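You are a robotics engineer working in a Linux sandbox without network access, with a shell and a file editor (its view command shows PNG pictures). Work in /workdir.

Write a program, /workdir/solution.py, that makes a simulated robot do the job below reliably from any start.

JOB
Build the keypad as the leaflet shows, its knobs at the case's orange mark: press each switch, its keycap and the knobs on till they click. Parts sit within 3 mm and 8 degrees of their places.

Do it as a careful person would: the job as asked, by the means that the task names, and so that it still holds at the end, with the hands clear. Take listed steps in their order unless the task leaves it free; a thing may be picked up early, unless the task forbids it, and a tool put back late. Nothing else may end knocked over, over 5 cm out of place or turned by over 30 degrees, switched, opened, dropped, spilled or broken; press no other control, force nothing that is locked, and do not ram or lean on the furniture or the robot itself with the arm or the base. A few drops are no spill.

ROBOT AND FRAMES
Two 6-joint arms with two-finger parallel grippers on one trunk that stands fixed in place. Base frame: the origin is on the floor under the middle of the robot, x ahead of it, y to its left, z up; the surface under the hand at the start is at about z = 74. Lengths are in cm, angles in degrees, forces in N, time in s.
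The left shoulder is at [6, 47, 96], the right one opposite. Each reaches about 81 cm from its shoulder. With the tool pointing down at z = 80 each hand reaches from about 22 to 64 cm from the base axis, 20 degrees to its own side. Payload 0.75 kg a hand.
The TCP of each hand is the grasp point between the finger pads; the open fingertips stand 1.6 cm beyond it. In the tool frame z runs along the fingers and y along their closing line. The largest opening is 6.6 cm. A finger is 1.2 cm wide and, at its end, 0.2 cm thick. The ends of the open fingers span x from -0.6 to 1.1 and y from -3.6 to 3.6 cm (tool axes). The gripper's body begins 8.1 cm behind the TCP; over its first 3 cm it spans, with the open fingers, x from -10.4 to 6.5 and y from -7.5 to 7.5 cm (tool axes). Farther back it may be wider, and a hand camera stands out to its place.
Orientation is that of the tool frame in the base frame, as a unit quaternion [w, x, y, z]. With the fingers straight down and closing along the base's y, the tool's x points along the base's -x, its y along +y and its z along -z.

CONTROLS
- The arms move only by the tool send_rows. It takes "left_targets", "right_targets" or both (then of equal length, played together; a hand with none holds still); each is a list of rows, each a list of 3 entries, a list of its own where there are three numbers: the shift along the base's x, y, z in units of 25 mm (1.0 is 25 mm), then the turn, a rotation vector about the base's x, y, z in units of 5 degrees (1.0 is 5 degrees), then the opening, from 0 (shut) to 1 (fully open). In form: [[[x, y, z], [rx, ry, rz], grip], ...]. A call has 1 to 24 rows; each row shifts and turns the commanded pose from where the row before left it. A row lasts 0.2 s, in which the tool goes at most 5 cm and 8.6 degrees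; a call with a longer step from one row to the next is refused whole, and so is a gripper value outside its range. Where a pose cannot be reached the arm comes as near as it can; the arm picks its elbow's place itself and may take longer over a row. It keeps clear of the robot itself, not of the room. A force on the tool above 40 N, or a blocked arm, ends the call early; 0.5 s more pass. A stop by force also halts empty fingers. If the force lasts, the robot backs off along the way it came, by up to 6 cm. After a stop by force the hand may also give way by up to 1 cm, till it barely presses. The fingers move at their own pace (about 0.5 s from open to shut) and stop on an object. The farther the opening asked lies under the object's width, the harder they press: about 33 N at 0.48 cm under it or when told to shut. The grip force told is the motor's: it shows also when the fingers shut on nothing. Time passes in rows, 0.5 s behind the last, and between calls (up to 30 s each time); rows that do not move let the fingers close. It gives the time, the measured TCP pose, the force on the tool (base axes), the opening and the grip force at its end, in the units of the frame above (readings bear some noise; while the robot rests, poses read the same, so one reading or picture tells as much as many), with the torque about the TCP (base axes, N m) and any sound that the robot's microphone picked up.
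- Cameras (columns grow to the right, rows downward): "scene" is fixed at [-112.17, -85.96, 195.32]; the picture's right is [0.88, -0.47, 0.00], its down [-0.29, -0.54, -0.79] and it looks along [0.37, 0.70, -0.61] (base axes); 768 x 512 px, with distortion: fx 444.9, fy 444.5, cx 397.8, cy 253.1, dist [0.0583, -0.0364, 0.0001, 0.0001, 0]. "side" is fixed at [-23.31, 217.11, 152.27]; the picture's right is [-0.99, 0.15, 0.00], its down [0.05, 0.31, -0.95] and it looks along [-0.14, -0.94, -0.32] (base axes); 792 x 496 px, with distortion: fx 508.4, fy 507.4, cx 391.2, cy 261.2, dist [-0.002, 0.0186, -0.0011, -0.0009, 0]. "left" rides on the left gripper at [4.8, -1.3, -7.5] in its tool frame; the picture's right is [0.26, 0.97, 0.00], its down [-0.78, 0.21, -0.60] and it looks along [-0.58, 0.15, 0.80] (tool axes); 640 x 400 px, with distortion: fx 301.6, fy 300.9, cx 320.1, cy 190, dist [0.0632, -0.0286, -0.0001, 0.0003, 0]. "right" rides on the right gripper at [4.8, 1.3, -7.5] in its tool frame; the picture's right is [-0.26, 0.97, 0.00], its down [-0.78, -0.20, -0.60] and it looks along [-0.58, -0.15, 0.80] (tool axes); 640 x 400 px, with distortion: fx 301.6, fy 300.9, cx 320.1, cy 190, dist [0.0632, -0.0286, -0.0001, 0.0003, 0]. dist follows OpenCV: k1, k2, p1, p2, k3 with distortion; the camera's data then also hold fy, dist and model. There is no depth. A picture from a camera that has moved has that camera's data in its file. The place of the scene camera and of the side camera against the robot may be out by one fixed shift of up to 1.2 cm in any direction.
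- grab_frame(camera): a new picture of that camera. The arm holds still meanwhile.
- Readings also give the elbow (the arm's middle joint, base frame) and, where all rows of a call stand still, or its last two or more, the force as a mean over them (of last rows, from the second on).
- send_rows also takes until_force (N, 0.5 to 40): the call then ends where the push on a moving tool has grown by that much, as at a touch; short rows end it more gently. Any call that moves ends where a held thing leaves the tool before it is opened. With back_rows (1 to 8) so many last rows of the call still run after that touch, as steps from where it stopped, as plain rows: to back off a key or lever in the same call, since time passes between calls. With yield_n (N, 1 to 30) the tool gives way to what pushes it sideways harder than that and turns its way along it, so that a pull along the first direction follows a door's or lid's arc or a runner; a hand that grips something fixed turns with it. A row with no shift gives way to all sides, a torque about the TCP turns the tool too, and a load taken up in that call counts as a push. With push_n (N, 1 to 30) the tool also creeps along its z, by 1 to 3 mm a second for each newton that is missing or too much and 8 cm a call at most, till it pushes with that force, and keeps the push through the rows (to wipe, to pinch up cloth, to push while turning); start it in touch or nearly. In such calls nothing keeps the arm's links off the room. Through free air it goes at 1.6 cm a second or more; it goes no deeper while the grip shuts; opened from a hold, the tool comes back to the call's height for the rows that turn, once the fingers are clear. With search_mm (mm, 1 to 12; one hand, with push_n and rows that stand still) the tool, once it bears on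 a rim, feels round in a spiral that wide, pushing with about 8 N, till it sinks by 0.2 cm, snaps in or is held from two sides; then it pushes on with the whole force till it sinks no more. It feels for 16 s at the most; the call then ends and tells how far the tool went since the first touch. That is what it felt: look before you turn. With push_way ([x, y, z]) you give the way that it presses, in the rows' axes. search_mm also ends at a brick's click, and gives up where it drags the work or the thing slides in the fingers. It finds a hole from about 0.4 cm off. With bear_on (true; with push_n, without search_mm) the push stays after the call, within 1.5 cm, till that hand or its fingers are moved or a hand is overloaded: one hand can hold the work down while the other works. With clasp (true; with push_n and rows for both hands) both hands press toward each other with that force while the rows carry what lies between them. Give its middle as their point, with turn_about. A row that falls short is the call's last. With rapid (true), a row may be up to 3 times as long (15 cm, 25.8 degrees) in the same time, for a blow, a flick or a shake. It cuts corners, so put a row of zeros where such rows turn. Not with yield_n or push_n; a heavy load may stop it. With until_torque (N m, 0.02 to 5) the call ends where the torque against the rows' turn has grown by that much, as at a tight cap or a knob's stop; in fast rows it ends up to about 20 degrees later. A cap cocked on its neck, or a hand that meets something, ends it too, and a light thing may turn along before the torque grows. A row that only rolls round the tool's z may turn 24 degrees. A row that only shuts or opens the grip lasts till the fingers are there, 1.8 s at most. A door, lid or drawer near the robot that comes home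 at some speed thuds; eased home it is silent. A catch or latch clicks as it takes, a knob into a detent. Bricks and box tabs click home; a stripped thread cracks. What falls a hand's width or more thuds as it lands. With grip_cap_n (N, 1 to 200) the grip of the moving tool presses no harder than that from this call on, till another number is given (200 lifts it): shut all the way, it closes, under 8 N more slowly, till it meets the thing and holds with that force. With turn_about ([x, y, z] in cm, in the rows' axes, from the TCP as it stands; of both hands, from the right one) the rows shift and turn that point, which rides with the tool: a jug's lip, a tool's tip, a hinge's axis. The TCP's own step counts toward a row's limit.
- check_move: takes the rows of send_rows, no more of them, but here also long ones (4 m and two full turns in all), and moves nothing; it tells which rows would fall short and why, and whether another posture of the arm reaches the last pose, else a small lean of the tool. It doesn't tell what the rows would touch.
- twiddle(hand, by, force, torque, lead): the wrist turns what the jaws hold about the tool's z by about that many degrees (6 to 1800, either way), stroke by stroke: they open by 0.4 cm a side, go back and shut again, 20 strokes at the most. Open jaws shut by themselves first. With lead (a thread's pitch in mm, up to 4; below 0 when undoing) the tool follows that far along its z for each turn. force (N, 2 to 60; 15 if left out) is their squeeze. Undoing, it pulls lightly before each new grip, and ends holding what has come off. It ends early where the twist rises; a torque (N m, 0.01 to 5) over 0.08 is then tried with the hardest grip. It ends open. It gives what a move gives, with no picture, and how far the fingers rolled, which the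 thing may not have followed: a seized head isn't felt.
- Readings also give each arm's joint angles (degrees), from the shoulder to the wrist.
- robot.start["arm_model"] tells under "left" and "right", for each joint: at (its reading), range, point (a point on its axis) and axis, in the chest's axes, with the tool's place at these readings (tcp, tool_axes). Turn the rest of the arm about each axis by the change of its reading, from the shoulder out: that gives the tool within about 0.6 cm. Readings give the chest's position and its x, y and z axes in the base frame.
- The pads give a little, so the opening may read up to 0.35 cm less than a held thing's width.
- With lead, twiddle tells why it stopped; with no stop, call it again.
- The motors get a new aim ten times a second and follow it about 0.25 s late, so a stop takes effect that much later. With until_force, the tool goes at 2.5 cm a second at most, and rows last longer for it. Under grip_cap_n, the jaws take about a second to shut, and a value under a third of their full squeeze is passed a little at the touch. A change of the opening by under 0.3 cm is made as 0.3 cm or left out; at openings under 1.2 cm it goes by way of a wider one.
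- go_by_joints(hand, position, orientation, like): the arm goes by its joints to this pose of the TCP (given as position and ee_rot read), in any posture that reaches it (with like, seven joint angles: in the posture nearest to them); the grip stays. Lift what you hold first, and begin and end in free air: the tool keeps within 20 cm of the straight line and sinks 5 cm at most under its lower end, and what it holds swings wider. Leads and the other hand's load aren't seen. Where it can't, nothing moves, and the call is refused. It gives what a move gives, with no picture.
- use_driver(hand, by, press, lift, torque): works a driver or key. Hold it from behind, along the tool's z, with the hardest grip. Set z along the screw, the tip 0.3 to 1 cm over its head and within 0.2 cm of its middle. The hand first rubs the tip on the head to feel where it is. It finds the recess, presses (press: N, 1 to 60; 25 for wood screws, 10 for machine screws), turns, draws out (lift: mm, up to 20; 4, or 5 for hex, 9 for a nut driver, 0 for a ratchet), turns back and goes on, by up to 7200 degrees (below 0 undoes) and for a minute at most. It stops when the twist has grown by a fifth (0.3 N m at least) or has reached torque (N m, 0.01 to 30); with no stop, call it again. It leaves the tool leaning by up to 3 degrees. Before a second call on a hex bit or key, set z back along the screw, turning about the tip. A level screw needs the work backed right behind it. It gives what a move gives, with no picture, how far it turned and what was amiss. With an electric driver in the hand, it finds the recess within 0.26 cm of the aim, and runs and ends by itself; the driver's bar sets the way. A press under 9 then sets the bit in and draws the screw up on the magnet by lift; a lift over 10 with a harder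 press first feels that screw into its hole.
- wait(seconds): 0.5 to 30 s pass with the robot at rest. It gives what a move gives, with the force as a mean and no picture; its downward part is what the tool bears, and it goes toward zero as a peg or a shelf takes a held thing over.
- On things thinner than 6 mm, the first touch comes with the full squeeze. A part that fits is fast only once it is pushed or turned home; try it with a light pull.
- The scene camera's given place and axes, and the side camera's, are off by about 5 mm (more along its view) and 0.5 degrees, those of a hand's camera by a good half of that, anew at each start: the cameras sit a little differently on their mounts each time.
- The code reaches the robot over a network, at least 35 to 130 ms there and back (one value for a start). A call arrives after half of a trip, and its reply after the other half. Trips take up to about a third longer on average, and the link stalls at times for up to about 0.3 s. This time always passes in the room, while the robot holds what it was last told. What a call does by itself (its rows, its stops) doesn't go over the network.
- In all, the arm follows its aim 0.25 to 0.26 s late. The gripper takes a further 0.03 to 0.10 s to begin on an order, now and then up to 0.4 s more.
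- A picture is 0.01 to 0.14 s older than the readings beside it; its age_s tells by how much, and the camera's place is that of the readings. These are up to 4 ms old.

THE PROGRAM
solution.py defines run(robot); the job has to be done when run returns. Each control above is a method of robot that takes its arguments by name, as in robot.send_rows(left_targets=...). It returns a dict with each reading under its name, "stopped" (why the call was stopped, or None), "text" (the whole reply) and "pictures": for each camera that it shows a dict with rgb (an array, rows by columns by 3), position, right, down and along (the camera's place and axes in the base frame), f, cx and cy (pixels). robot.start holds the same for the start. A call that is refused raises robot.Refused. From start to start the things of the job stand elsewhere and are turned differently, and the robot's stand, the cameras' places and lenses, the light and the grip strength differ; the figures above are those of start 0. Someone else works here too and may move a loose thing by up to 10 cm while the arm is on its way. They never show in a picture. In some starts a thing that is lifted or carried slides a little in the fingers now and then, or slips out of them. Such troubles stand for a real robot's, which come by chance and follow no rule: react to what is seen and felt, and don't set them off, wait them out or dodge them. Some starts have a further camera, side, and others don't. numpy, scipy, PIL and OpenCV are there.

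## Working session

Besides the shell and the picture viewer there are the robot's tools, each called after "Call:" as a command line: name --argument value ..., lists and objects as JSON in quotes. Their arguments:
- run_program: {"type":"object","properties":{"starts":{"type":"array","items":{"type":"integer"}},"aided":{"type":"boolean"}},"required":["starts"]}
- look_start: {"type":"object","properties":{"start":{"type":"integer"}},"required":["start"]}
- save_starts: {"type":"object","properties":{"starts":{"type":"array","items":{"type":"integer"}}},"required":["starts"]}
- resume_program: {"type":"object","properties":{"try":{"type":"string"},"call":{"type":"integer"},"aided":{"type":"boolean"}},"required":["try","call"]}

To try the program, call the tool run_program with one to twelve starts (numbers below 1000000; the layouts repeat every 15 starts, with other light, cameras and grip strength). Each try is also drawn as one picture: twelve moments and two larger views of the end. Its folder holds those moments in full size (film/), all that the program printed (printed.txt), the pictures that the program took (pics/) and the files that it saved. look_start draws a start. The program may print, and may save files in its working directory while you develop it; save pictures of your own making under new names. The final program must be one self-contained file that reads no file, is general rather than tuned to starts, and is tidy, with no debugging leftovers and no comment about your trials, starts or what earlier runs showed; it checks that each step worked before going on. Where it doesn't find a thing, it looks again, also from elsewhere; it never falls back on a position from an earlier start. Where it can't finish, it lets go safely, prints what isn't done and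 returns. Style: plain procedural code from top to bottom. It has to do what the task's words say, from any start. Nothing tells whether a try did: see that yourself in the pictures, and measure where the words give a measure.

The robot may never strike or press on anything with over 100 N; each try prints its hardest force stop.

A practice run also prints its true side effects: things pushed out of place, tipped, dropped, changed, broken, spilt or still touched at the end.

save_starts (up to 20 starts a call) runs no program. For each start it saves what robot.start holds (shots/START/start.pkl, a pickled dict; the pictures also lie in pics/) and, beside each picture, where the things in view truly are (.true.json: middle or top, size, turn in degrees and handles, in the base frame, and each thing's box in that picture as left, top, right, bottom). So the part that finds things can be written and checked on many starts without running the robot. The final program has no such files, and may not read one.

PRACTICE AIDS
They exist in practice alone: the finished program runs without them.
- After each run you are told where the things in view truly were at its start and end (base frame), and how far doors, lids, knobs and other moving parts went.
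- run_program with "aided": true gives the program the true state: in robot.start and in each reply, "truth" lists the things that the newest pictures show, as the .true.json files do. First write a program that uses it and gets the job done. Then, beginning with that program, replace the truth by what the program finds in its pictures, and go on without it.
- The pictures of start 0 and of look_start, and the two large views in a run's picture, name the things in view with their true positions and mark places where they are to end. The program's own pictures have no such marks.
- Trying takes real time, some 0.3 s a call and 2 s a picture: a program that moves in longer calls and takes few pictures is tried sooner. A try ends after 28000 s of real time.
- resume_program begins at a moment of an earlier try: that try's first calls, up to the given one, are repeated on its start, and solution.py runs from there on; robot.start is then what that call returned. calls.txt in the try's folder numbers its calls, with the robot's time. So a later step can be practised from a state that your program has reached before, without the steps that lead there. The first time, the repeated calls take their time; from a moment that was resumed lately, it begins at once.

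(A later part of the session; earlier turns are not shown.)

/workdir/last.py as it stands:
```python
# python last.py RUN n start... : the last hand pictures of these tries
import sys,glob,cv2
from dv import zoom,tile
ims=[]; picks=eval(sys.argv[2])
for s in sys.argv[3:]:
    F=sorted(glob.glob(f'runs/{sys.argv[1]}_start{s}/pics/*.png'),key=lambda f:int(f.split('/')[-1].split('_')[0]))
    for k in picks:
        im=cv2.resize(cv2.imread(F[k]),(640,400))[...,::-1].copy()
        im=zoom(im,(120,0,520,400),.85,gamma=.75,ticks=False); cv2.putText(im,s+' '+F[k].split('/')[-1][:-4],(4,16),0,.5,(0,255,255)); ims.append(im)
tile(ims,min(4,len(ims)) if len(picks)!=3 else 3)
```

Call:
run_program --starts '[238,239,240,241,242,243,244,245,246,247,248,252]'

```text
start 238: the program ran to its end; ended at 1319 s after 846 calls; force stops 0; side effects: none; picture: runs/073_start238/film.png
truly, at the start (base frame, cm): keypad case middle [48.1, 13.2, 75.1], turned -157.0 degrees; keypad board middle [52.1, 35.1, 76.7], turned -83.0 degrees; switch plate middle [60.1, 36.0, 76.0], turned -83.0 degrees; red key switch middle [63.7, -23.3, 75.6], turned -80.0 degrees; green key switch middle [64.4, -26.8, 75.6], turned -80.0 degrees; red keycap middle [46.5, -14.9, 74.5], turned -161.0 degrees; yellow keycap middle [51.8, -22.6, 74.5], turned 94.0 degrees; green keycap middle [57.1, 1.1, 74.5], turned 81.0 degrees; blue keycap middle [37.4, -26.7, 74.5], turned 109.0 degrees; purple keycap middle [56.5, -21.1, 74.5], turned -105.0 degrees; brass knob middle [40.1, -3.2, 74.8], turned 64.0 degrees; brass knob middle [36.1, -16.6, 74.8], turned 66.0 degrees; switch holder middle [63.1, -19.8, 74.4], turned -80.0 degrees; plate rest middle [56.1, 35.6, 74.9],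 turned -83.0 degrees
truly, at the end (base frame, cm): keypad case middle [29.7, -1.9, 75.1], turned -86.0 degrees; keypad board middle [29.7, -1.8, 76.4], turned -86.0 degrees; switch plate middle [29.7, -1.8, 75.9], turned -86.0 degrees; green key switch middle [29.5, 1.2, 76.4], turned 4.0 degrees; blue key switch middle [29.7, -1.0, 76.4], turned 4.0 degrees; purple key switch middle [29.8, -3.2, 76.4], turned -176.0 degrees; red keycap middle [29.2, 5.6, 77.5], turned -176.0 degrees; yellow keycap middle [29.4, 3.4, 77.5], turned -177.0 degrees; green keycap middle [29.5, 1.2, 77.5], turned 94.0 degrees; blue keycap middle [29.7, -1.0, 77.5], turned 4.0 degrees; purple keycap middle [29.8, -3.2, 77.5], turned -176.0 degrees; brass knob middle [30.2, -9.2, 77.2], turned 68.0 degrees; brass knob middle [30.0, -6.2, 77.2], turned 69.0 degrees; plate rest middle [56.1, 35.6, 74.9], turned -83.0 degrees; gold thumb nut middle [46.0, 70.0, 74.6], turned -90.0 degrees; lithium cell middle [53.8, 67.3, 77.6], turned -90.0 degrees
The keypad is built.

start 239: the program ran to its end; ended at 1338 s after 849 calls; force stops 0; side effects: none; picture: runs/073_start239/film.png
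truly, at the start (base frame, cm): keypad case middle [50.3, 6.9, 75.1], turned -4.0 degrees; keypad board middle [49.5, 37.1, 76.7], turned -101.0 degrees; switch plate middle [57.4, 35.6, 76.0], turned -101.0 degrees; red key switch middle [58.7, -23.5, 75.6], turned -80.0 degrees; yellow key switch middle [56.9, -12.8, 75.6], turned -80.0 degrees; green key switch middle [59.3, -27.0, 75.6], turned -80.0 degrees; blue key switch middle [57.5, -16.4, 75.6], turned -80.0 degrees; purple key switch middle [58.1, -19.9, 75.6], turned -80.0 degrees; red keycap middle [43.3, -2.7, 74.5], turned -167.0 degrees; yellow keycap middle [43.8, -24.5, 74.5], turned 1.0 degrees; green keycap middle [52.7, -3.9, 74.5], turned 38.0 degrees; blue keycap middle [62.2, -35.4, 74.5], turned 27.0 degrees; purple keycap middle [50.2, -18.8, 74.5], turned 77.0 degrees; brass knob middle [49.5, -13.9, 74.8], turned 172.0 degrees; brass knob middle [40.9, -9.1, 74.8], turned 175.0 degrees; leaflet middle [73.3, -4.1, 87.3], turned -92.0 degrees
truly, at the end (base frame, cm): keypad case middle [31.4, 0.8, 75.1], turned 91.0 degrees; keypad board middle [31.4, 0.9, 76.4], turned 91.0 degrees; switch plate middle [31.4, 0.8, 75.9], turned 91.0 degrees; purple key switch middle [31.3, 2.3, 76.4], turned 2.0 degrees; blue keycap middle [31.4, 0.1, 77.5], turned 92.0 degrees; purple keycap middle [31.3, 2.3, 77.5], turned 92.0 degrees; brass knob middle [31.3, 5.3, 77.2], turned -97.0 degrees; brass knob middle [31.2, 8.3, 77.2], turned -96.0 degrees; plate rest middle [53.4, 36.4, 74.9], turned -101.0 degrees; gold thumb nut middle [46.0, 70.0, 74.6], turned -90.0 degrees; lithium cell middle [53.8, 67.3, 77.6], turned -90.0 degrees; lithium cell middle [59.2, 67.3, 77.6], turned -90.0 degrees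; lithium cell middle [53.8, 72.5, 77.6], turned -90.0 degrees; switch holder middle [57.8, -20.1, 74.4], turned -82.0 degrees; cell block middle [56.5, 72.5, 74.8], turned -90.0 degrees; lithium cell middle [59.2, 72.5, 77.6], turned -90.0 degrees
The keypad is built.

start 240: the program ran to its end; ended at 1478 s after 916 calls; force stops 0; side effects: none; picture: runs/073_start240/film.png
truly, at the start (base frame, cm): keypad case middle [50.3, 6.7, 75.1], turned -123.0 degrees; keypad board middle [42.5, 31.4, 76.7], turned -112.0 degrees; switch plate middle [50.0, 28.4, 76.0], turned -112.0 degrees; red key switch middle [60.4, -20.0, 75.6], turned -95.0 degrees; green key switch middle [60.1, -23.6, 75.6], turned -95.0 degrees; blue key switch middle [61.0, -12.9, 75.6], turned -95.0 degrees; purple key switch middle [60.7, -16.4, 75.6], turned -95.0 degrees; red keycap middle [47.4, -10.3, 74.5], turned 129.0 degrees; yellow keycap middle [51.5, -11.9, 74.5], turned 167.0 degrees; green keycap middle [53.9, -6.9, 74.5], turned -24.0 degrees; blue keycap middle [54.3, -23.0, 74.5], turned 54.0 degrees; purple keycap middle [45.8, -17.0, 74.5], turned -3.0 degrees; brass knob middle [34.6, -15.3, 74.8], turned -86.0 degrees; brass knob middle [36.2, -21.8, 74.8], turned -85.0 degrees; plate rest middle [46.2, 29.9, 74.9], turned -112.0 degrees; switch holder middle [60.7, -16.4, 74.4], turned -95.0 degrees
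truly, at the end (base frame, cm): keypad case middle [33.2, -2.2, 75.1], turned -40.0 degrees; keypad board middle [33.2, -2.2, 76.4], turned -40.0 degrees; switch plate middle [33.2, -2.2, 75.9], turned -40.0 degrees; red keycap middle [27.5, 2.6, 77.5], turned -130.0 degrees; yellow keycap middle [29.2, 1.2, 77.5], turned -130.0 degrees; green keycap middle [30.9, -0.2, 77.5], turned 50.0 degrees; blue keycap middle [32.6, -1.7, 77.5], turned 140.0 degrees; purple keycap middle [34.3, -3.1, 77.5], turned 140.0 degrees; brass knob middle [36.6, -5.0, 77.2], turned 144.0 degrees; brass knob middle [38.9, -6.9, 77.2], turned 145.0 degrees; plate rest middle [46.2, 29.8, 74.9], turned -112.0 degrees; gold thumb nut middle [46.0, 70.0, 74.6], turned -90.0 degrees; lithium cell middle [53.8, 67.3, 77.6], turned -90.0 degrees; lithium cell middle [59.2, 67.3, 77.6], turned -90.0 degrees; lithium cell middle [53.8, 72.5, 77.6], turned -90.0 degrees; cell block middle [56.5, 72.5, 74.8], turned -90.0 degrees
A step failed: the case isn't where it was
The keypad is built.

start 241: the program ran to its end; ended at 1394 s after 891 calls; force stops 0; side effects: none; picture: runs/073_start241/film.png
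truly, at the start (base frame, cm): keypad case middle [55.5, 2.9, 75.1], turned -140.0 degrees; keypad board middle [56.4, 24.7, 76.7], turned -84.0 degrees; switch plate middle [64.3, 25.5, 76.0], turned -84.0 degrees; red key switch middle [57.1, -30.3, 75.6], turned -102.0 degrees; yellow key switch middle [59.3, -19.7, 75.6], turned -102.0 degrees; green key switch middle [56.4, -33.8, 75.6], turned -102.0 degrees; blue key switch middle [58.6, -23.2, 75.6], turned -102.0 degrees; purple key switch middle [57.9, -26.8, 75.6], turned -102.0 degrees; red keycap middle [57.8, -12.5, 74.5], turned 160.0 degrees; yellow keycap middle [45.5, -19.6, 74.5], turned -68.0 degrees; green keycap middle [52.5, -10.1, 74.5], turned -111.0 degrees; blue keycap middle [36.3, -33.1, 74.5], turned 96.0 degrees; purple keycap middle [42.7, -25.4, 74.5], turned -96.0 degrees; brass knob middle [30.7, -15.4, 74.8], turned -44.0 degrees; brass knob middle [47.1, -26.3, 74.8], turned 28.0 degrees; switch holder middle [57.9, -26.8, 74.4], turned -102.0 degrees
truly, at the end (base frame, cm): keypad case middle [35.1, -6.5, 75.1], turned -46.0 degrees; keypad board middle [35.2, -6.5, 76.4], turned -46.0 degrees; switch plate middle [35.2, -6.5, 75.9], turned -46.0 degrees; red key switch middle [30.0, -1.2, 76.4], turned 45.0 degrees; yellow key switch middle [31.5, -2.7, 76.4], turned -46.0 degrees; green key switch middle [33.1, -4.3, 76.4], turned 44.0 degrees; blue key switch middle [34.6, -5.9, 76.4], turned 45.0 degrees; purple key switch middle [36.2, -7.5, 76.4], turned 45.0 degrees; red keycap middle [30.0, -1.2, 77.5], turned -136.0 degrees; yellow keycap middle [31.5, -2.7, 77.5], turned -136.0 degrees; green keycap middle [33.1, -4.3, 77.5], turned 134.0 degrees; blue keycap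 middle [34.6, -5.9, 77.5], turned 44.0 degrees; purple keycap middle [36.2, -7.5, 77.5], turned -136.0 degrees; brass knob middle [38.3, -9.6, 77.2], turned -180.0 degrees; brass knob middle [40.4, -11.7, 77.2], turned -17.0 degrees; lithium cell middle [53.8, 67.5, 77.6], turned -90.0 degrees
A step failed: the yellow switch doesn't sit in its place
The keypad is built.

start 242: the program ran to its end; ended at 1388 s after 907 calls; force stops 0; side effects: none; picture: runs/073_start242/film.png
truly, at the start (base frame, cm): keypad case middle [45.5, 9.4, 75.1], turned 164.0 degrees; keypad board middle [39.2, 29.9, 76.7], turned -117.0 degrees; switch plate middle [46.3, 26.3, 76.0], turned -117.0 degrees; red key switch middle [62.4, -20.8, 75.6], turned -83.0 degrees; yellow key switch middle [61.2, -10.1, 75.6], turned -83.0 degrees; green key switch middle [62.8, -24.4, 75.6], turned -83.0 degrees; blue key switch middle [61.6, -13.7, 75.6], turned -83.0 degrees; purple key switch middle [62.0, -17.3, 75.6], turned -83.0 degrees; red keycap middle [46.4, -10.8, 74.5], turned 117.0 degrees; yellow keycap middle [40.6, -14.3, 74.5], turned 93.0 degrees; green keycap middle [55.0, -1.7, 74.5], turned 137.0 degrees; blue keycap middle [53.4, -34.9, 74.5], turned 6.0 degrees; purple keycap middle [52.7, -18.2, 74.5], turned -65.0 degrees; brass knob middle [47.4, -5.9, 74.8], turned -122.0 degrees; brass knob middle [29.5, -14.1, 74.8], turned 138.0 degrees; plate rest middle [42.8, 28.1, 74.9], turned -117.0 degrees
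truly, at the end (base frame, cm): keypad case middle [31.2, 0.1, 75.1], turned 129.0 degrees; keypad board middle [31.2, 0.2, 76.4], turned 129.0 degrees; switch plate middle [31.2, 0.1, 75.9], turned 129.0 degrees; red key switch middle [35.8, -5.6, 76.4], turned -141.0 degrees; yellow key switch middle [34.5, -3.9, 76.4], turned 39.0 degrees; green key switch middle [33.1, -2.2, 76.4], turned 39.0 degrees; blue key switch middle [31.7, -0.5, 76.4], turned 39.0 degrees; purple key switch middle [30.3, 1.2, 76.4], turned 39.0 degrees; red keycap middle [35.8, -5.6, 77.5], turned 129.0 degrees; yellow keycap middle [34.5, -3.9, 77.5], turned 39.0 degrees; green keycap middle [33.1, -2.2, 77.5], turned -51.0 degrees; blue keycap middle [31.7, -0.5, 77.5], turned 39.0 degrees; purple keycap middle [30.3, 1.2, 77.5], turned -51.0 degrees; brass knob middle [26.6, 5.9, 77.2], turned -8.0 degrees; brass knob middle [28.4, 3.6, 77.2], turned 88.0 degrees; plate rest middle [42.8, 28.1, 74.9], turned -117.0 degrees
The keypad is built.

start 243: the program ran to its end; ended at 1842 s after 1115 calls; force stops 0; side effects: none; picture: runs/073_start243/film.png
truly, at the start (base frame, cm): keypad case middle [50.0, 12.3, 75.1], turned -28.0 degrees; keypad board middle [36.4, 30.2, 76.7], turned -56.0 degrees; switch plate middle [43.0, 34.8, 76.0], turned -56.0 degrees; red key switch middle [60.2, -20.7, 75.6], turned -93.0 degrees; green key switch middle [60.0, -24.3, 75.6], turned -93.0 degrees; purple key switch middle [60.4, -17.2, 75.6], turned -93.0 degrees; red keycap middle [47.4, -9.6, 74.5], turned 98.0 degrees; yellow keycap middle [44.8, -21.3, 74.5], turned 103.0 degrees; green keycap middle [58.2, 0.3, 74.5], turned 110.0 degrees; blue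 keycap middle [47.1, -16.8, 74.5], turned -82.0 degrees; purple keycap middle [39.8, -19.3, 74.5], turned -73.0 degrees; brass knob middle [47.2, -4.1, 74.8], turned -9.0 degrees; brass knob middle [38.9, -4.3, 74.8], turned -19.0 degrees; plate rest middle [39.7, 32.5, 74.9], turned -56.0 degrees; switch holder middle [60.4, -17.2, 74.4], turned -93.0 degrees
truly, at the end (base frame, cm): keypad case middle [30.6, -3.6, 75.1], turned 67.0 degrees; keypad board middle [30.6, -3.6, 76.4], turned 67.0 degrees; switch plate middle [30.6, -3.6, 75.9], turned 67.0 degrees; blue key switch middle [30.3, -4.3, 76.4], turned 157.0 degrees; purple key switch middle [31.1, -2.3, 76.4], turned 157.0 degrees; red keycap middle [27.8, -10.4, 77.5], turned -22.0 degrees; yellow keycap middle [28.6, -8.4, 77.5], turned 158.0 degrees; green keycap middle [29.4, -6.3, 77.5], turned -23.0 degrees; blue keycap middle [30.3, -4.3, 77.5], turned 158.0 degrees; purple keycap middle [31.1, -2.3, 77.5], turned -23.0 degrees; brass knob middle [33.5, 3.3, 77.2], turned -25.0 degrees; brass knob middle [32.3, 0.5, 77.2], turned 139.0 degrees; plate rest middle [39.7, 32.5, 74.9], turned -56.0 degrees; gold thumb nut middle [46.0, 70.0, 74.6], turned -90.0 degrees; lithium cell middle [53.8, 67.3, 77.6], turned -90.0 degrees; lithium cell middle [59.2, 67.3, 77.6], turned -90.0 degrees
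A step failed: stopped in row 18 (right hand): the held thing left the tool; the commanded pose is now the measured one
A step failed: the right hand can't get down to its place
The keypad is built.

start 244: the program ran to its end; ended at 1769 s after 1075 calls; force stops 0; side effects: none; picture: runs/073_start244/film.png
truly, at the start (base frame, cm): keypad case middle [53.2, 1.1, 75.1], turned -19.0 degrees; keypad board middle [48.3, 23.0, 76.7], turned -123.0 degrees; switch plate middle [55.0, 18.7, 76.0], turned -123.0 degrees; red key switch middle [59.7, -30.2, 75.6], turned -117.0 degrees; yellow key switch middle [64.5, -20.5, 75.6], turned -117.0 degrees; green key switch middle [58.1, -33.4, 75.6], turned -117.0 degrees; blue key switch middle [62.9, -23.8, 75.6], turned -117.0 degrees; purple key switch middle [61.3, -27.0, 75.6], turned -117.0 degrees; red keycap middle [48.5, -16.0, 74.5], turned -86.0 degrees; yellow keycap middle [35.3, -28.2, 74.5], turned 108.0 degrees; green keycap middle [48.0, -9.1, 74.5], turned 176.0 degrees; blue keycap middle [41.8, -38.0, 74.5], turned -159.0 degrees; purple keycap middle [43.2, -31.1, 74.5], turned -116.0 degrees; brass knob middle [48.4, -22.3, 74.8], turned -107.0 degrees; brass knob middle [41.7, -26.6, 74.8], turned -143.0 degrees; plate rest middle [51.6, 20.8, 74.9], turned -123.0 degrees
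truly, at the end (base frame, cm): keypad case middle [35.1, 1.1, 75.1], turned -30.0 degrees; keypad board middle [35.1, 1.1, 76.4], turned -30.0 degrees; switch plate middle [35.1, 1.1, 75.9], turned -30.0 degrees; red key switch middle [28.7, 4.9, 76.4], turned -120.0 degrees; yellow key switch middle [30.6, 3.7, 76.4], turned -30.0 degrees; green key switch middle [32.5, 2.6, 76.4], turned 60.0 degrees; blue key switch middle [34.4, 1.5, 76.4], turned -30.0 degrees; purple key switch middle [36.3, 0.4, 76.4], turned 149.0 degrees; red keycap middle [28.7, 4.9, 77.5], turned 60.0 degrees; green keycap middle [32.5, 2.6, 77.5], turned -120.0 degrees; brass knob middle [38.9, -1.1, 77.2], turned 42.0 degrees; brass knob middle [41.5, -2.6, 77.2], turned 13.0 degrees; gold thumb nut middle [46.0, 60.0, 74.6], turned -90.0 degrees; lithium cell middle [53.8, 57.3, 77.6], turned -90.0 degrees; lithium cell middle [53.8, 62.5, 77.6], turned -90.0 degrees; lithium cell middle [59.2, 57.3, 77.6], turned -90.0 degrees
A step failed: stopped in row 20 (right hand): the held thing left the tool; the commanded pose is now the measured one
A step failed: the red switch isn't where it was
The keypad is built.

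start 245: the program ran to its end; ended at 1683 s after 1046 calls; force stops 0; side effects: none; picture: runs/073_start245/film.png
truly, at the start (base frame, cm): keypad case middle [52.5, 3.6, 75.1], turned -15.0 degrees; keypad board middle [50.5, 28.1, 76.7], turned -72.0 degrees; switch plate middle [58.1, 30.5, 76.0], turned -72.0 degrees; red key switch middle [60.0, -24.8, 75.6], turned -102.0 degrees; yellow key switch middle [62.2, -14.3, 75.6], turned -102.0 degrees; green key switch middle [59.2, -28.4, 75.6], turned -102.0 degrees; blue key switch middle [61.4, -17.8, 75.6], turned -102.0 degrees; purple key switch middle [60.7, -21.3, 75.6], turned -102.0 degrees; red keycap middle [44.2, -6.0, 74.5], turned 3.0 degrees; yellow keycap middle [43.1, -21.8, 74.5], turned -59.0 degrees; green keycap middle [61.0, -5.8, 74.5], turned -68.0 degrees; blue keycap middle [49.4, -29.5, 74.5], turned -40.0 degrees; purple keycap middle [51.9, -21.4, 74.5], turned 123.0 degrees; brass knob middle [53.7, -15.4, 74.8], turned -92.0 degrees; brass knob middle [39.8, -15.7, 74.8], turned 132.0 degrees; switch holder middle [60.7, -21.3, 74.4], turned -102.0 degrees
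truly, at the end (base frame, cm): keypad case middle [39.0, 3.9, 75.1], turned 33.0 degrees; keypad board middle [39.0, 3.9, 76.4], turned 33.0 degrees; switch plate middle [39.0, 3.9, 75.9], turned 33.0 degrees; red key switch middle [32.8, -0.1, 76.4], turned -57.0 degrees; yellow key switch middle [34.6, 1.1, 76.4], turned -56.0 degrees; green key switch middle [36.5, 2.3, 76.4], turned -57.0 degrees; blue key switch middle [38.3, 3.5, 76.4], turned -56.0 degrees; purple key switch middle [40.2, 4.7, 76.4], turned -57.0 degrees; red keycap middle [32.8, -0.1, 77.5], turned 34.0 degrees; yellow keycap middle [34.6, 1.1, 77.5], turned 124.0 degrees; green keycap middle [36.5, 2.3, 77.5], turned 34.0 degrees; blue keycap middle [38.3, 3.5, 77.5], turned -146.0 degrees; purple keycap middle [40.2, 4.7, 77.5], turned -146.0 degrees; brass knob middle [42.7, 6.3, 77.2], turned -151.0 degrees; brass knob middle [45.2, 8.0, 77.2], turned 61.0 degrees; gold thumb nut middle [46.0, 65.0, 74.6], turned -90.0 degrees
A step failed: the green switch doesn't sit in its place
The keypad is built.

start 246: the program ran to its end; ended at 1573 s after 954 calls; force stops 0; side effects: none; picture: runs/073_start246/film.png
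truly, at the start (base frame, cm): keypad case middle [46.5, 6.2, 75.1], turned -163.0 degrees; keypad board middle [56.0, 30.6, 76.7], turned -78.0 degrees; switch plate middle [63.8, 32.3, 76.0], turned -78.0 degrees; red key switch middle [64.5, -17.9, 75.6], turned -81.0 degrees; yellow key switch middle [62.9, -7.2, 75.6], turned -81.0 degrees; green key switch middle [65.1, -21.5, 75.6], turned -81.0 degrees; blue key switch middle [63.4, -10.8, 75.6], turned -81.0 degrees; purple key switch middle [64.0, -14.4, 75.6], turned -81.0 degrees; red keycap middle [37.6, -2.6, 74.5], turned -147.0 degrees; yellow keycap middle [58.4, -22.3, 74.5], turned -105.0 degrees; green keycap middle [42.8, -5.6, 74.5], turned 73.0 degrees; blue keycap middle [47.4, -34.5, 74.5], turned -75.0 degrees; purple keycap middle [46.9, -11.0, 74.5], turned 8.0 degrees; brass knob middle [29.9, -2.7, 74.8], turned -69.0 degrees; brass knob middle [55.9, -6.7, 74.8], turned -114.0 degrees
truly, at the end (base frame, cm): keypad case middle [29.0, 12.0, 75.1], turned 103.0 degrees; keypad board middle [29.0, 12.0, 76.4], turned 103.0 degrees; switch plate middle [29.0, 12.0, 75.9], turned 103.0 degrees; purple key switch middle [28.7, 13.3, 76.4], turned 12.0 degrees; red keycap middle [30.7, 4.8, 77.5], turned -78.0 degrees; yellow keycap middle [30.2, 6.9, 77.5], turned 13.0 degrees; green keycap middle [29.7, 9.1, 77.5], turned 13.0 degrees; blue keycap middle [29.2, 11.2, 77.5], turned 103.0 degrees; purple keycap middle [28.7, 13.3, 77.5], turned 13.0 degrees; brass knob middle [27.3, 19.2, 77.2], turned 124.0 degrees; brass knob middle [28.0, 16.3, 77.2], turned 102.0 degrees; gold thumb nut middle [46.0, 70.0, 74.6], turned -90.0 degrees; lithium cell middle [53.8, 67.3, 77.6],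 turned -90.0 degrees; plate rest middle [59.9, 31.4, 74.9], turned -78.0 degrees; lithium cell middle [59.2, 67.3, 77.6], turned -90.0 degrees; lithium cell middle [53.8, 72.5, 77.6], turned -90.0 degrees
A step failed: the green cap isn't where it was
The keypad is built.

start 247: the program ran to its end; ended at 1810 s after 1066 calls; force stops 0; side effects: none; picture: runs/073_start247/film.png
truly, at the start (base frame, cm): keypad case middle [51.0, 18.0, 75.1], turned 89.0 degrees; keypad board middle [46.5, 42.3, 76.7], turned -97.0 degrees; switch plate middle [54.4, 41.4, 76.0], turned -97.0 degrees; red key switch middle [58.1, -2.1, 75.6], turned -96.0 degrees; yellow key switch middle [59.2, 8.6, 75.6], turned -96.0 degrees; green key switch middle [57.7, -5.7, 75.6], turned -96.0 degrees; blue key switch middle [58.8, 5.0, 75.6], turned -96.0 degrees; purple key switch middle [58.5, 1.4, 75.6], turned -96.0 degrees; red keycap middle [45.1, -2.9, 74.5], turned -95.0 degrees; yellow keycap middle [36.6, -9.8, 74.5], turned -40.0 degrees; green keycap middle [40.6, 4.8, 74.5], turned 72.0 degrees; blue keycap middle [53.4, -15.4, 74.5], turned 144.0 degrees; purple keycap middle [40.9, -6.4, 74.5], turned -128.0 degrees; brass knob middle [31.3, -3.7, 74.8], turned -163.0 degrees; brass knob middle [43.6, -10.5, 74.8], turned 12.0 degrees; plate rest middle [50.4, 41.9, 74.9], turned -97.0 degrees
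truly, at the end (base frame, cm): keypad case middle [32.7, 4.5, 75.1], turned -175.0 degrees; keypad board middle [32.7, 4.5, 76.4], turned -175.0 degrees; switch plate middle [32.7, 4.5, 75.9], turned -175.0 degrees; red key switch middle [40.1, 5.1, 76.4], turned -175.0 degrees; yellow key switch middle [37.9, 5.0, 76.4], turned -86.0 degrees; green key switch middle [35.7, 4.8, 76.4], turned -85.0 degrees; blue key switch middle [33.5, 4.6, 76.4], turned 95.0 degrees; purple key switch middle [31.3, 4.4, 76.4], turned 95.0 degrees; red keycap middle [40.1, 5.1, 77.5], turned 5.0 degrees; yellow keycap middle [37.9, 5.0, 77.5], turned -174.0 degrees; green keycap middle [35.7, 4.8, 77.5], turned -85.0 degrees; blue keycap middle [33.5, 4.6, 77.5], turned 95.0 degrees; purple keycap middle [31.3, 4.4, 77.5], turned -85.0 degrees; brass knob middle [28.3, 4.2, 77.2], turned 112.0 degrees; brass knob middle [25.4, 3.9, 77.2], turned -164.0 degrees; plate rest middle [50.4, 41.9, 74.9], turned -97.0 degrees
A step failed: the left hand can't get down to its place
A step failed: the right hand can't get down to its place
The keypad is built.

start 248: the program ran to its end; ended at 1424 s after 893 calls; force stops 0; side effects: none; picture: runs/073_start248/film.png
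truly, at the start (base frame, cm): keypad case middle [51.7, 8.7, 75.1], turned -57.0 degrees; keypad board middle [43.8, 34.1, 76.7], turned -65.0 degrees; switch plate middle [51.0, 37.5, 76.0], turned -65.0 degrees; red key switch middle [60.0, -16.3, 75.6], turned -81.0 degrees; yellow key switch middle [58.4, -5.6, 75.6], turned -81.0 degrees; green key switch middle [60.6, -19.9, 75.6], turned -81.0 degrees; blue key switch middle [58.9, -9.2, 75.6], turned -81.0 degrees; purple key switch middle [59.5, -12.7, 75.6], turned -81.0 degrees; red keycap middle [33.4, 1.8, 74.5], turned 9.0 degrees; yellow keycap middle [35.8, -15.0, 74.5], turned -97.0 degrees; green keycap middle [49.7, -5.5, 74.5], turned -121.0 degrees; blue keycap middle [62.0, -26.8, 74.5], turned -165.0 degrees; purple keycap middle [51.5, -22.7, 74.5], turned -96.0 degrees; brass knob middle [40.7, -8.8, 74.8], turned -166.0 degrees; brass knob middle [28.5, -16.9, 74.8], turned 129.0 degrees; switch holder middle [59.5, -12.7, 74.4], turned -81.0 degrees
truly, at the end (base frame, cm): keypad case middle [30.6, 1.0, 75.1], turned -80.0 degrees; keypad board middle [30.6, 1.0, 76.4], turned -80.0 degrees; switch plate middle [30.6, 1.0, 75.9], turned -80.0 degrees; red key switch middle [29.4, 8.3, 76.4], turned 10.0 degrees; yellow key switch middle [29.8, 6.2, 76.4], turned 9.0 degrees; green key switch middle [30.1, 4.0, 76.4], turned 10.0 degrees; blue key switch middle [30.5, 1.8, 76.4], turned 10.0 degrees; purple key switch middle [30.9, -0.3, 76.4], turned 10.0 degrees; red keycap middle [29.4, 8.3, 77.5], turned -170.0 degrees; yellow keycap middle [29.8, 6.2, 77.5], turned 100.0 degrees; green keycap middle [30.1, 4.0, 77.5], turned -80.0 degrees; blue keycap middle [30.5, 1.8,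 77.5], turned -80.0 degrees; purple keycap middle [30.9, -0.3, 77.5], turned 10.0 degrees; brass knob middle [31.9, -6.3, 77.2], turned -157.0 degrees; brass knob middle [31.4, -3.3, 77.2], turned 48.0 degrees; plate rest middle [47.4, 35.8, 74.9], turned -65.0 degrees
The keypad is built.

start 252: the program ran to its end; ended at 1390 s after 887 calls; force stops 0; side effects: none; picture: runs/073_start252/film.png
truly, at the start (base frame, cm): keypad case middle [43.1, -1.0, 75.1], turned -7.0 degrees; keypad board middle [51.1, 21.1, 76.7], turned -100.0 degrees; switch plate middle [59.0, 19.8, 76.0], turned -100.0 degrees; red key switch middle [62.5, -24.2, 75.6], turned -97.0 degrees; yellow key switch middle [63.9, -13.5, 75.6], turned -97.0 degrees; green key switch middle [62.1, -27.8, 75.6], turned -97.0 degrees; blue key switch middle [63.4, -17.0, 75.6], turned -97.0 degrees; purple key switch middle [63.0, -20.6, 75.6], turned -97.0 degrees; red keycap middle [44.8, -25.1, 74.5], turned 114.0 degrees; yellow keycap middle [55.5, -21.1, 74.5], turned 42.0 degrees; green keycap middle [57.1, -8.1, 74.5], turned -134.0 degrees; blue keycap middle [56.3, -28.2, 74.5], turned 96.0 degrees; purple keycap middle [54.6, -14.2, 74.5], turned 3.0 degrees; brass knob middle [46.5, -18.7, 74.8], turned -127.0 degrees; brass knob middle [39.3, -22.6, 74.8], turned 84.0 degrees; plate rest middle [55.1, 20.4, 74.9], turned -100.0 degrees
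truly, at the end (base frame, cm): keypad case middle [38.1, -3.7, 75.1], turned -7.0 degrees; keypad board middle [38.2, -3.6, 76.4], turned -7.0 degrees; switch plate middle [38.2, -3.6, 75.9], turned -7.0 degrees; red key switch middle [30.8, -2.8, 76.4], turned 83.0 degrees; yellow key switch middle [33.0, -3.0, 76.4], turned 84.0 degrees; green key switch middle [35.2, -3.3, 76.4], turned -97.0 degrees; blue key switch middle [37.4, -3.5, 76.4], turned -96.0 degrees; purple key switch middle [39.6, -3.8, 76.4], turned -97.0 degrees; red keycap middle [30.8, -2.8, 77.5], turned 84.0 degrees; yellow keycap middle [33.0, -3.0, 77.5], turned -6.0 degrees; green keycap middle [35.2, -3.3, 77.5], turned 173.0 degrees; blue keycap middle [37.4, -3.5, 77.5], turned 84.0 degrees; purple keycap middle [39.6, -3.8, 77.5], turned -7.0 degrees; brass knob middle [42.5, -4.2, 77.2], turned 138.0 degrees; brass knob middle [45.5, -4.5, 77.2], turned -104.0 degrees; lithium cell middle [53.8, 57.3, 77.6], turned -90.0 degrees
A step failed: the case isn't where it was
The keypad is built.
```

```bash
cd /workdir; cmp solution.py final7.py && echo same; python last.py 073 '[-21,-17,-9,-1]' 239 244; python - <<'E'
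import cv2,numpy as np
a=cv2.imread('/workdir/v/a.png'); ims=[cv2.imread(f'/workdir/runs/073_start{s}/film.png')[600:,:640] for s in(239,244)]
b=np.hstack(ims); b=cv2.resize(b,(a.shape[1],int(b.shape[0]*a.shape[1]/b.shape[1]))); cv2.imwrite('/workdir/v/b.png',np.vstack([a,b]))
E
```

```text
same
```

View /workdir/v/b.png

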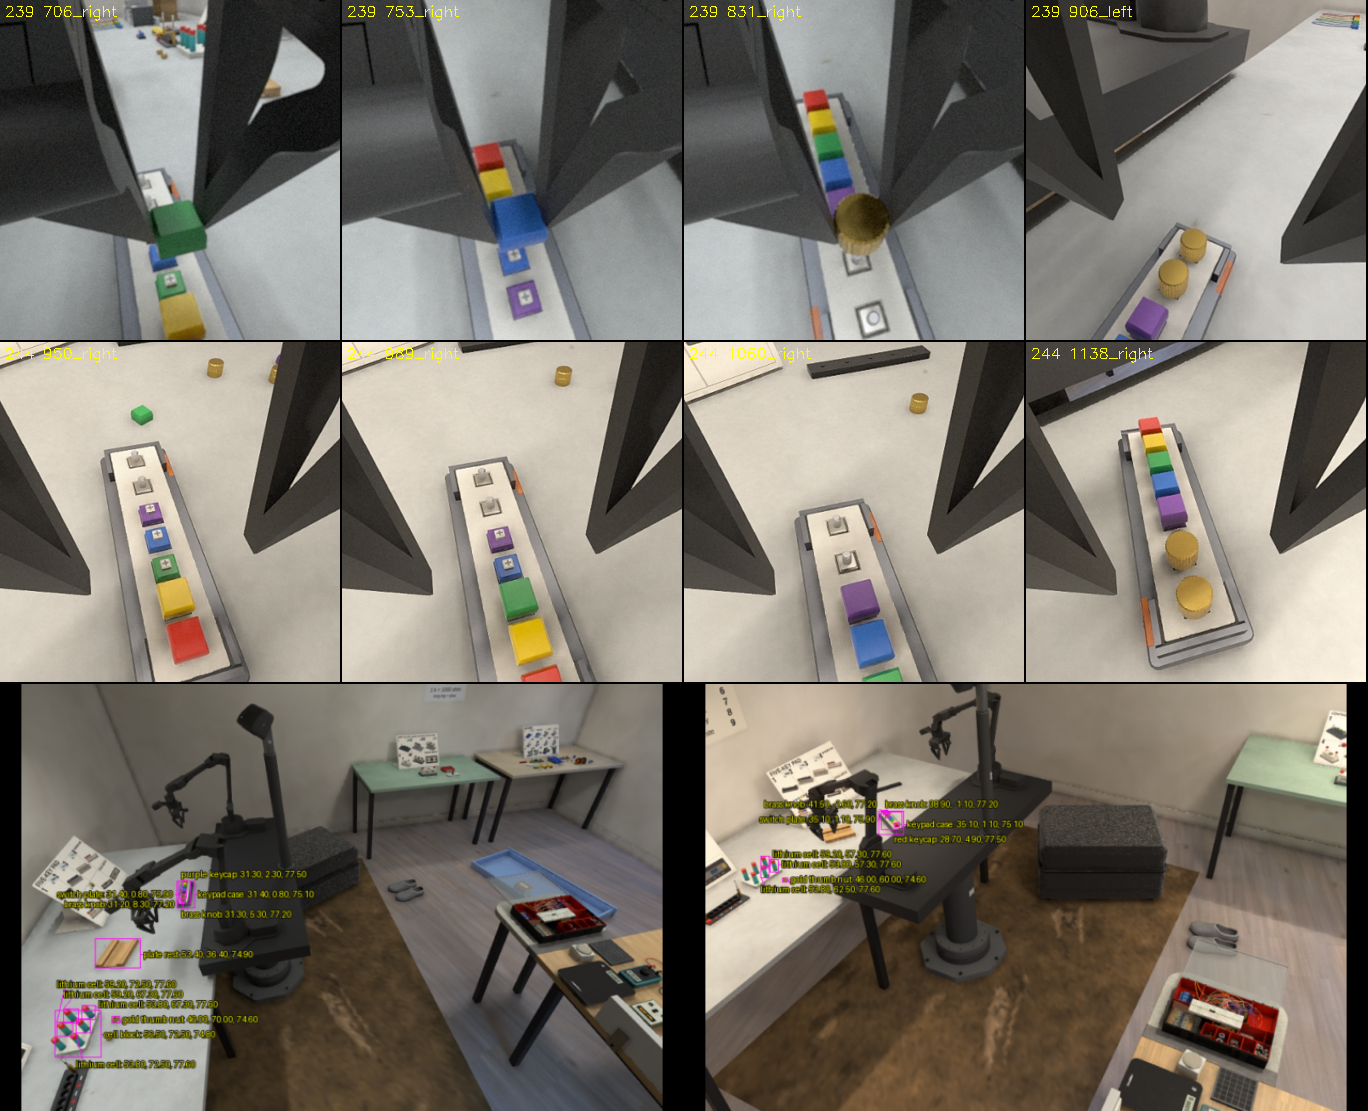

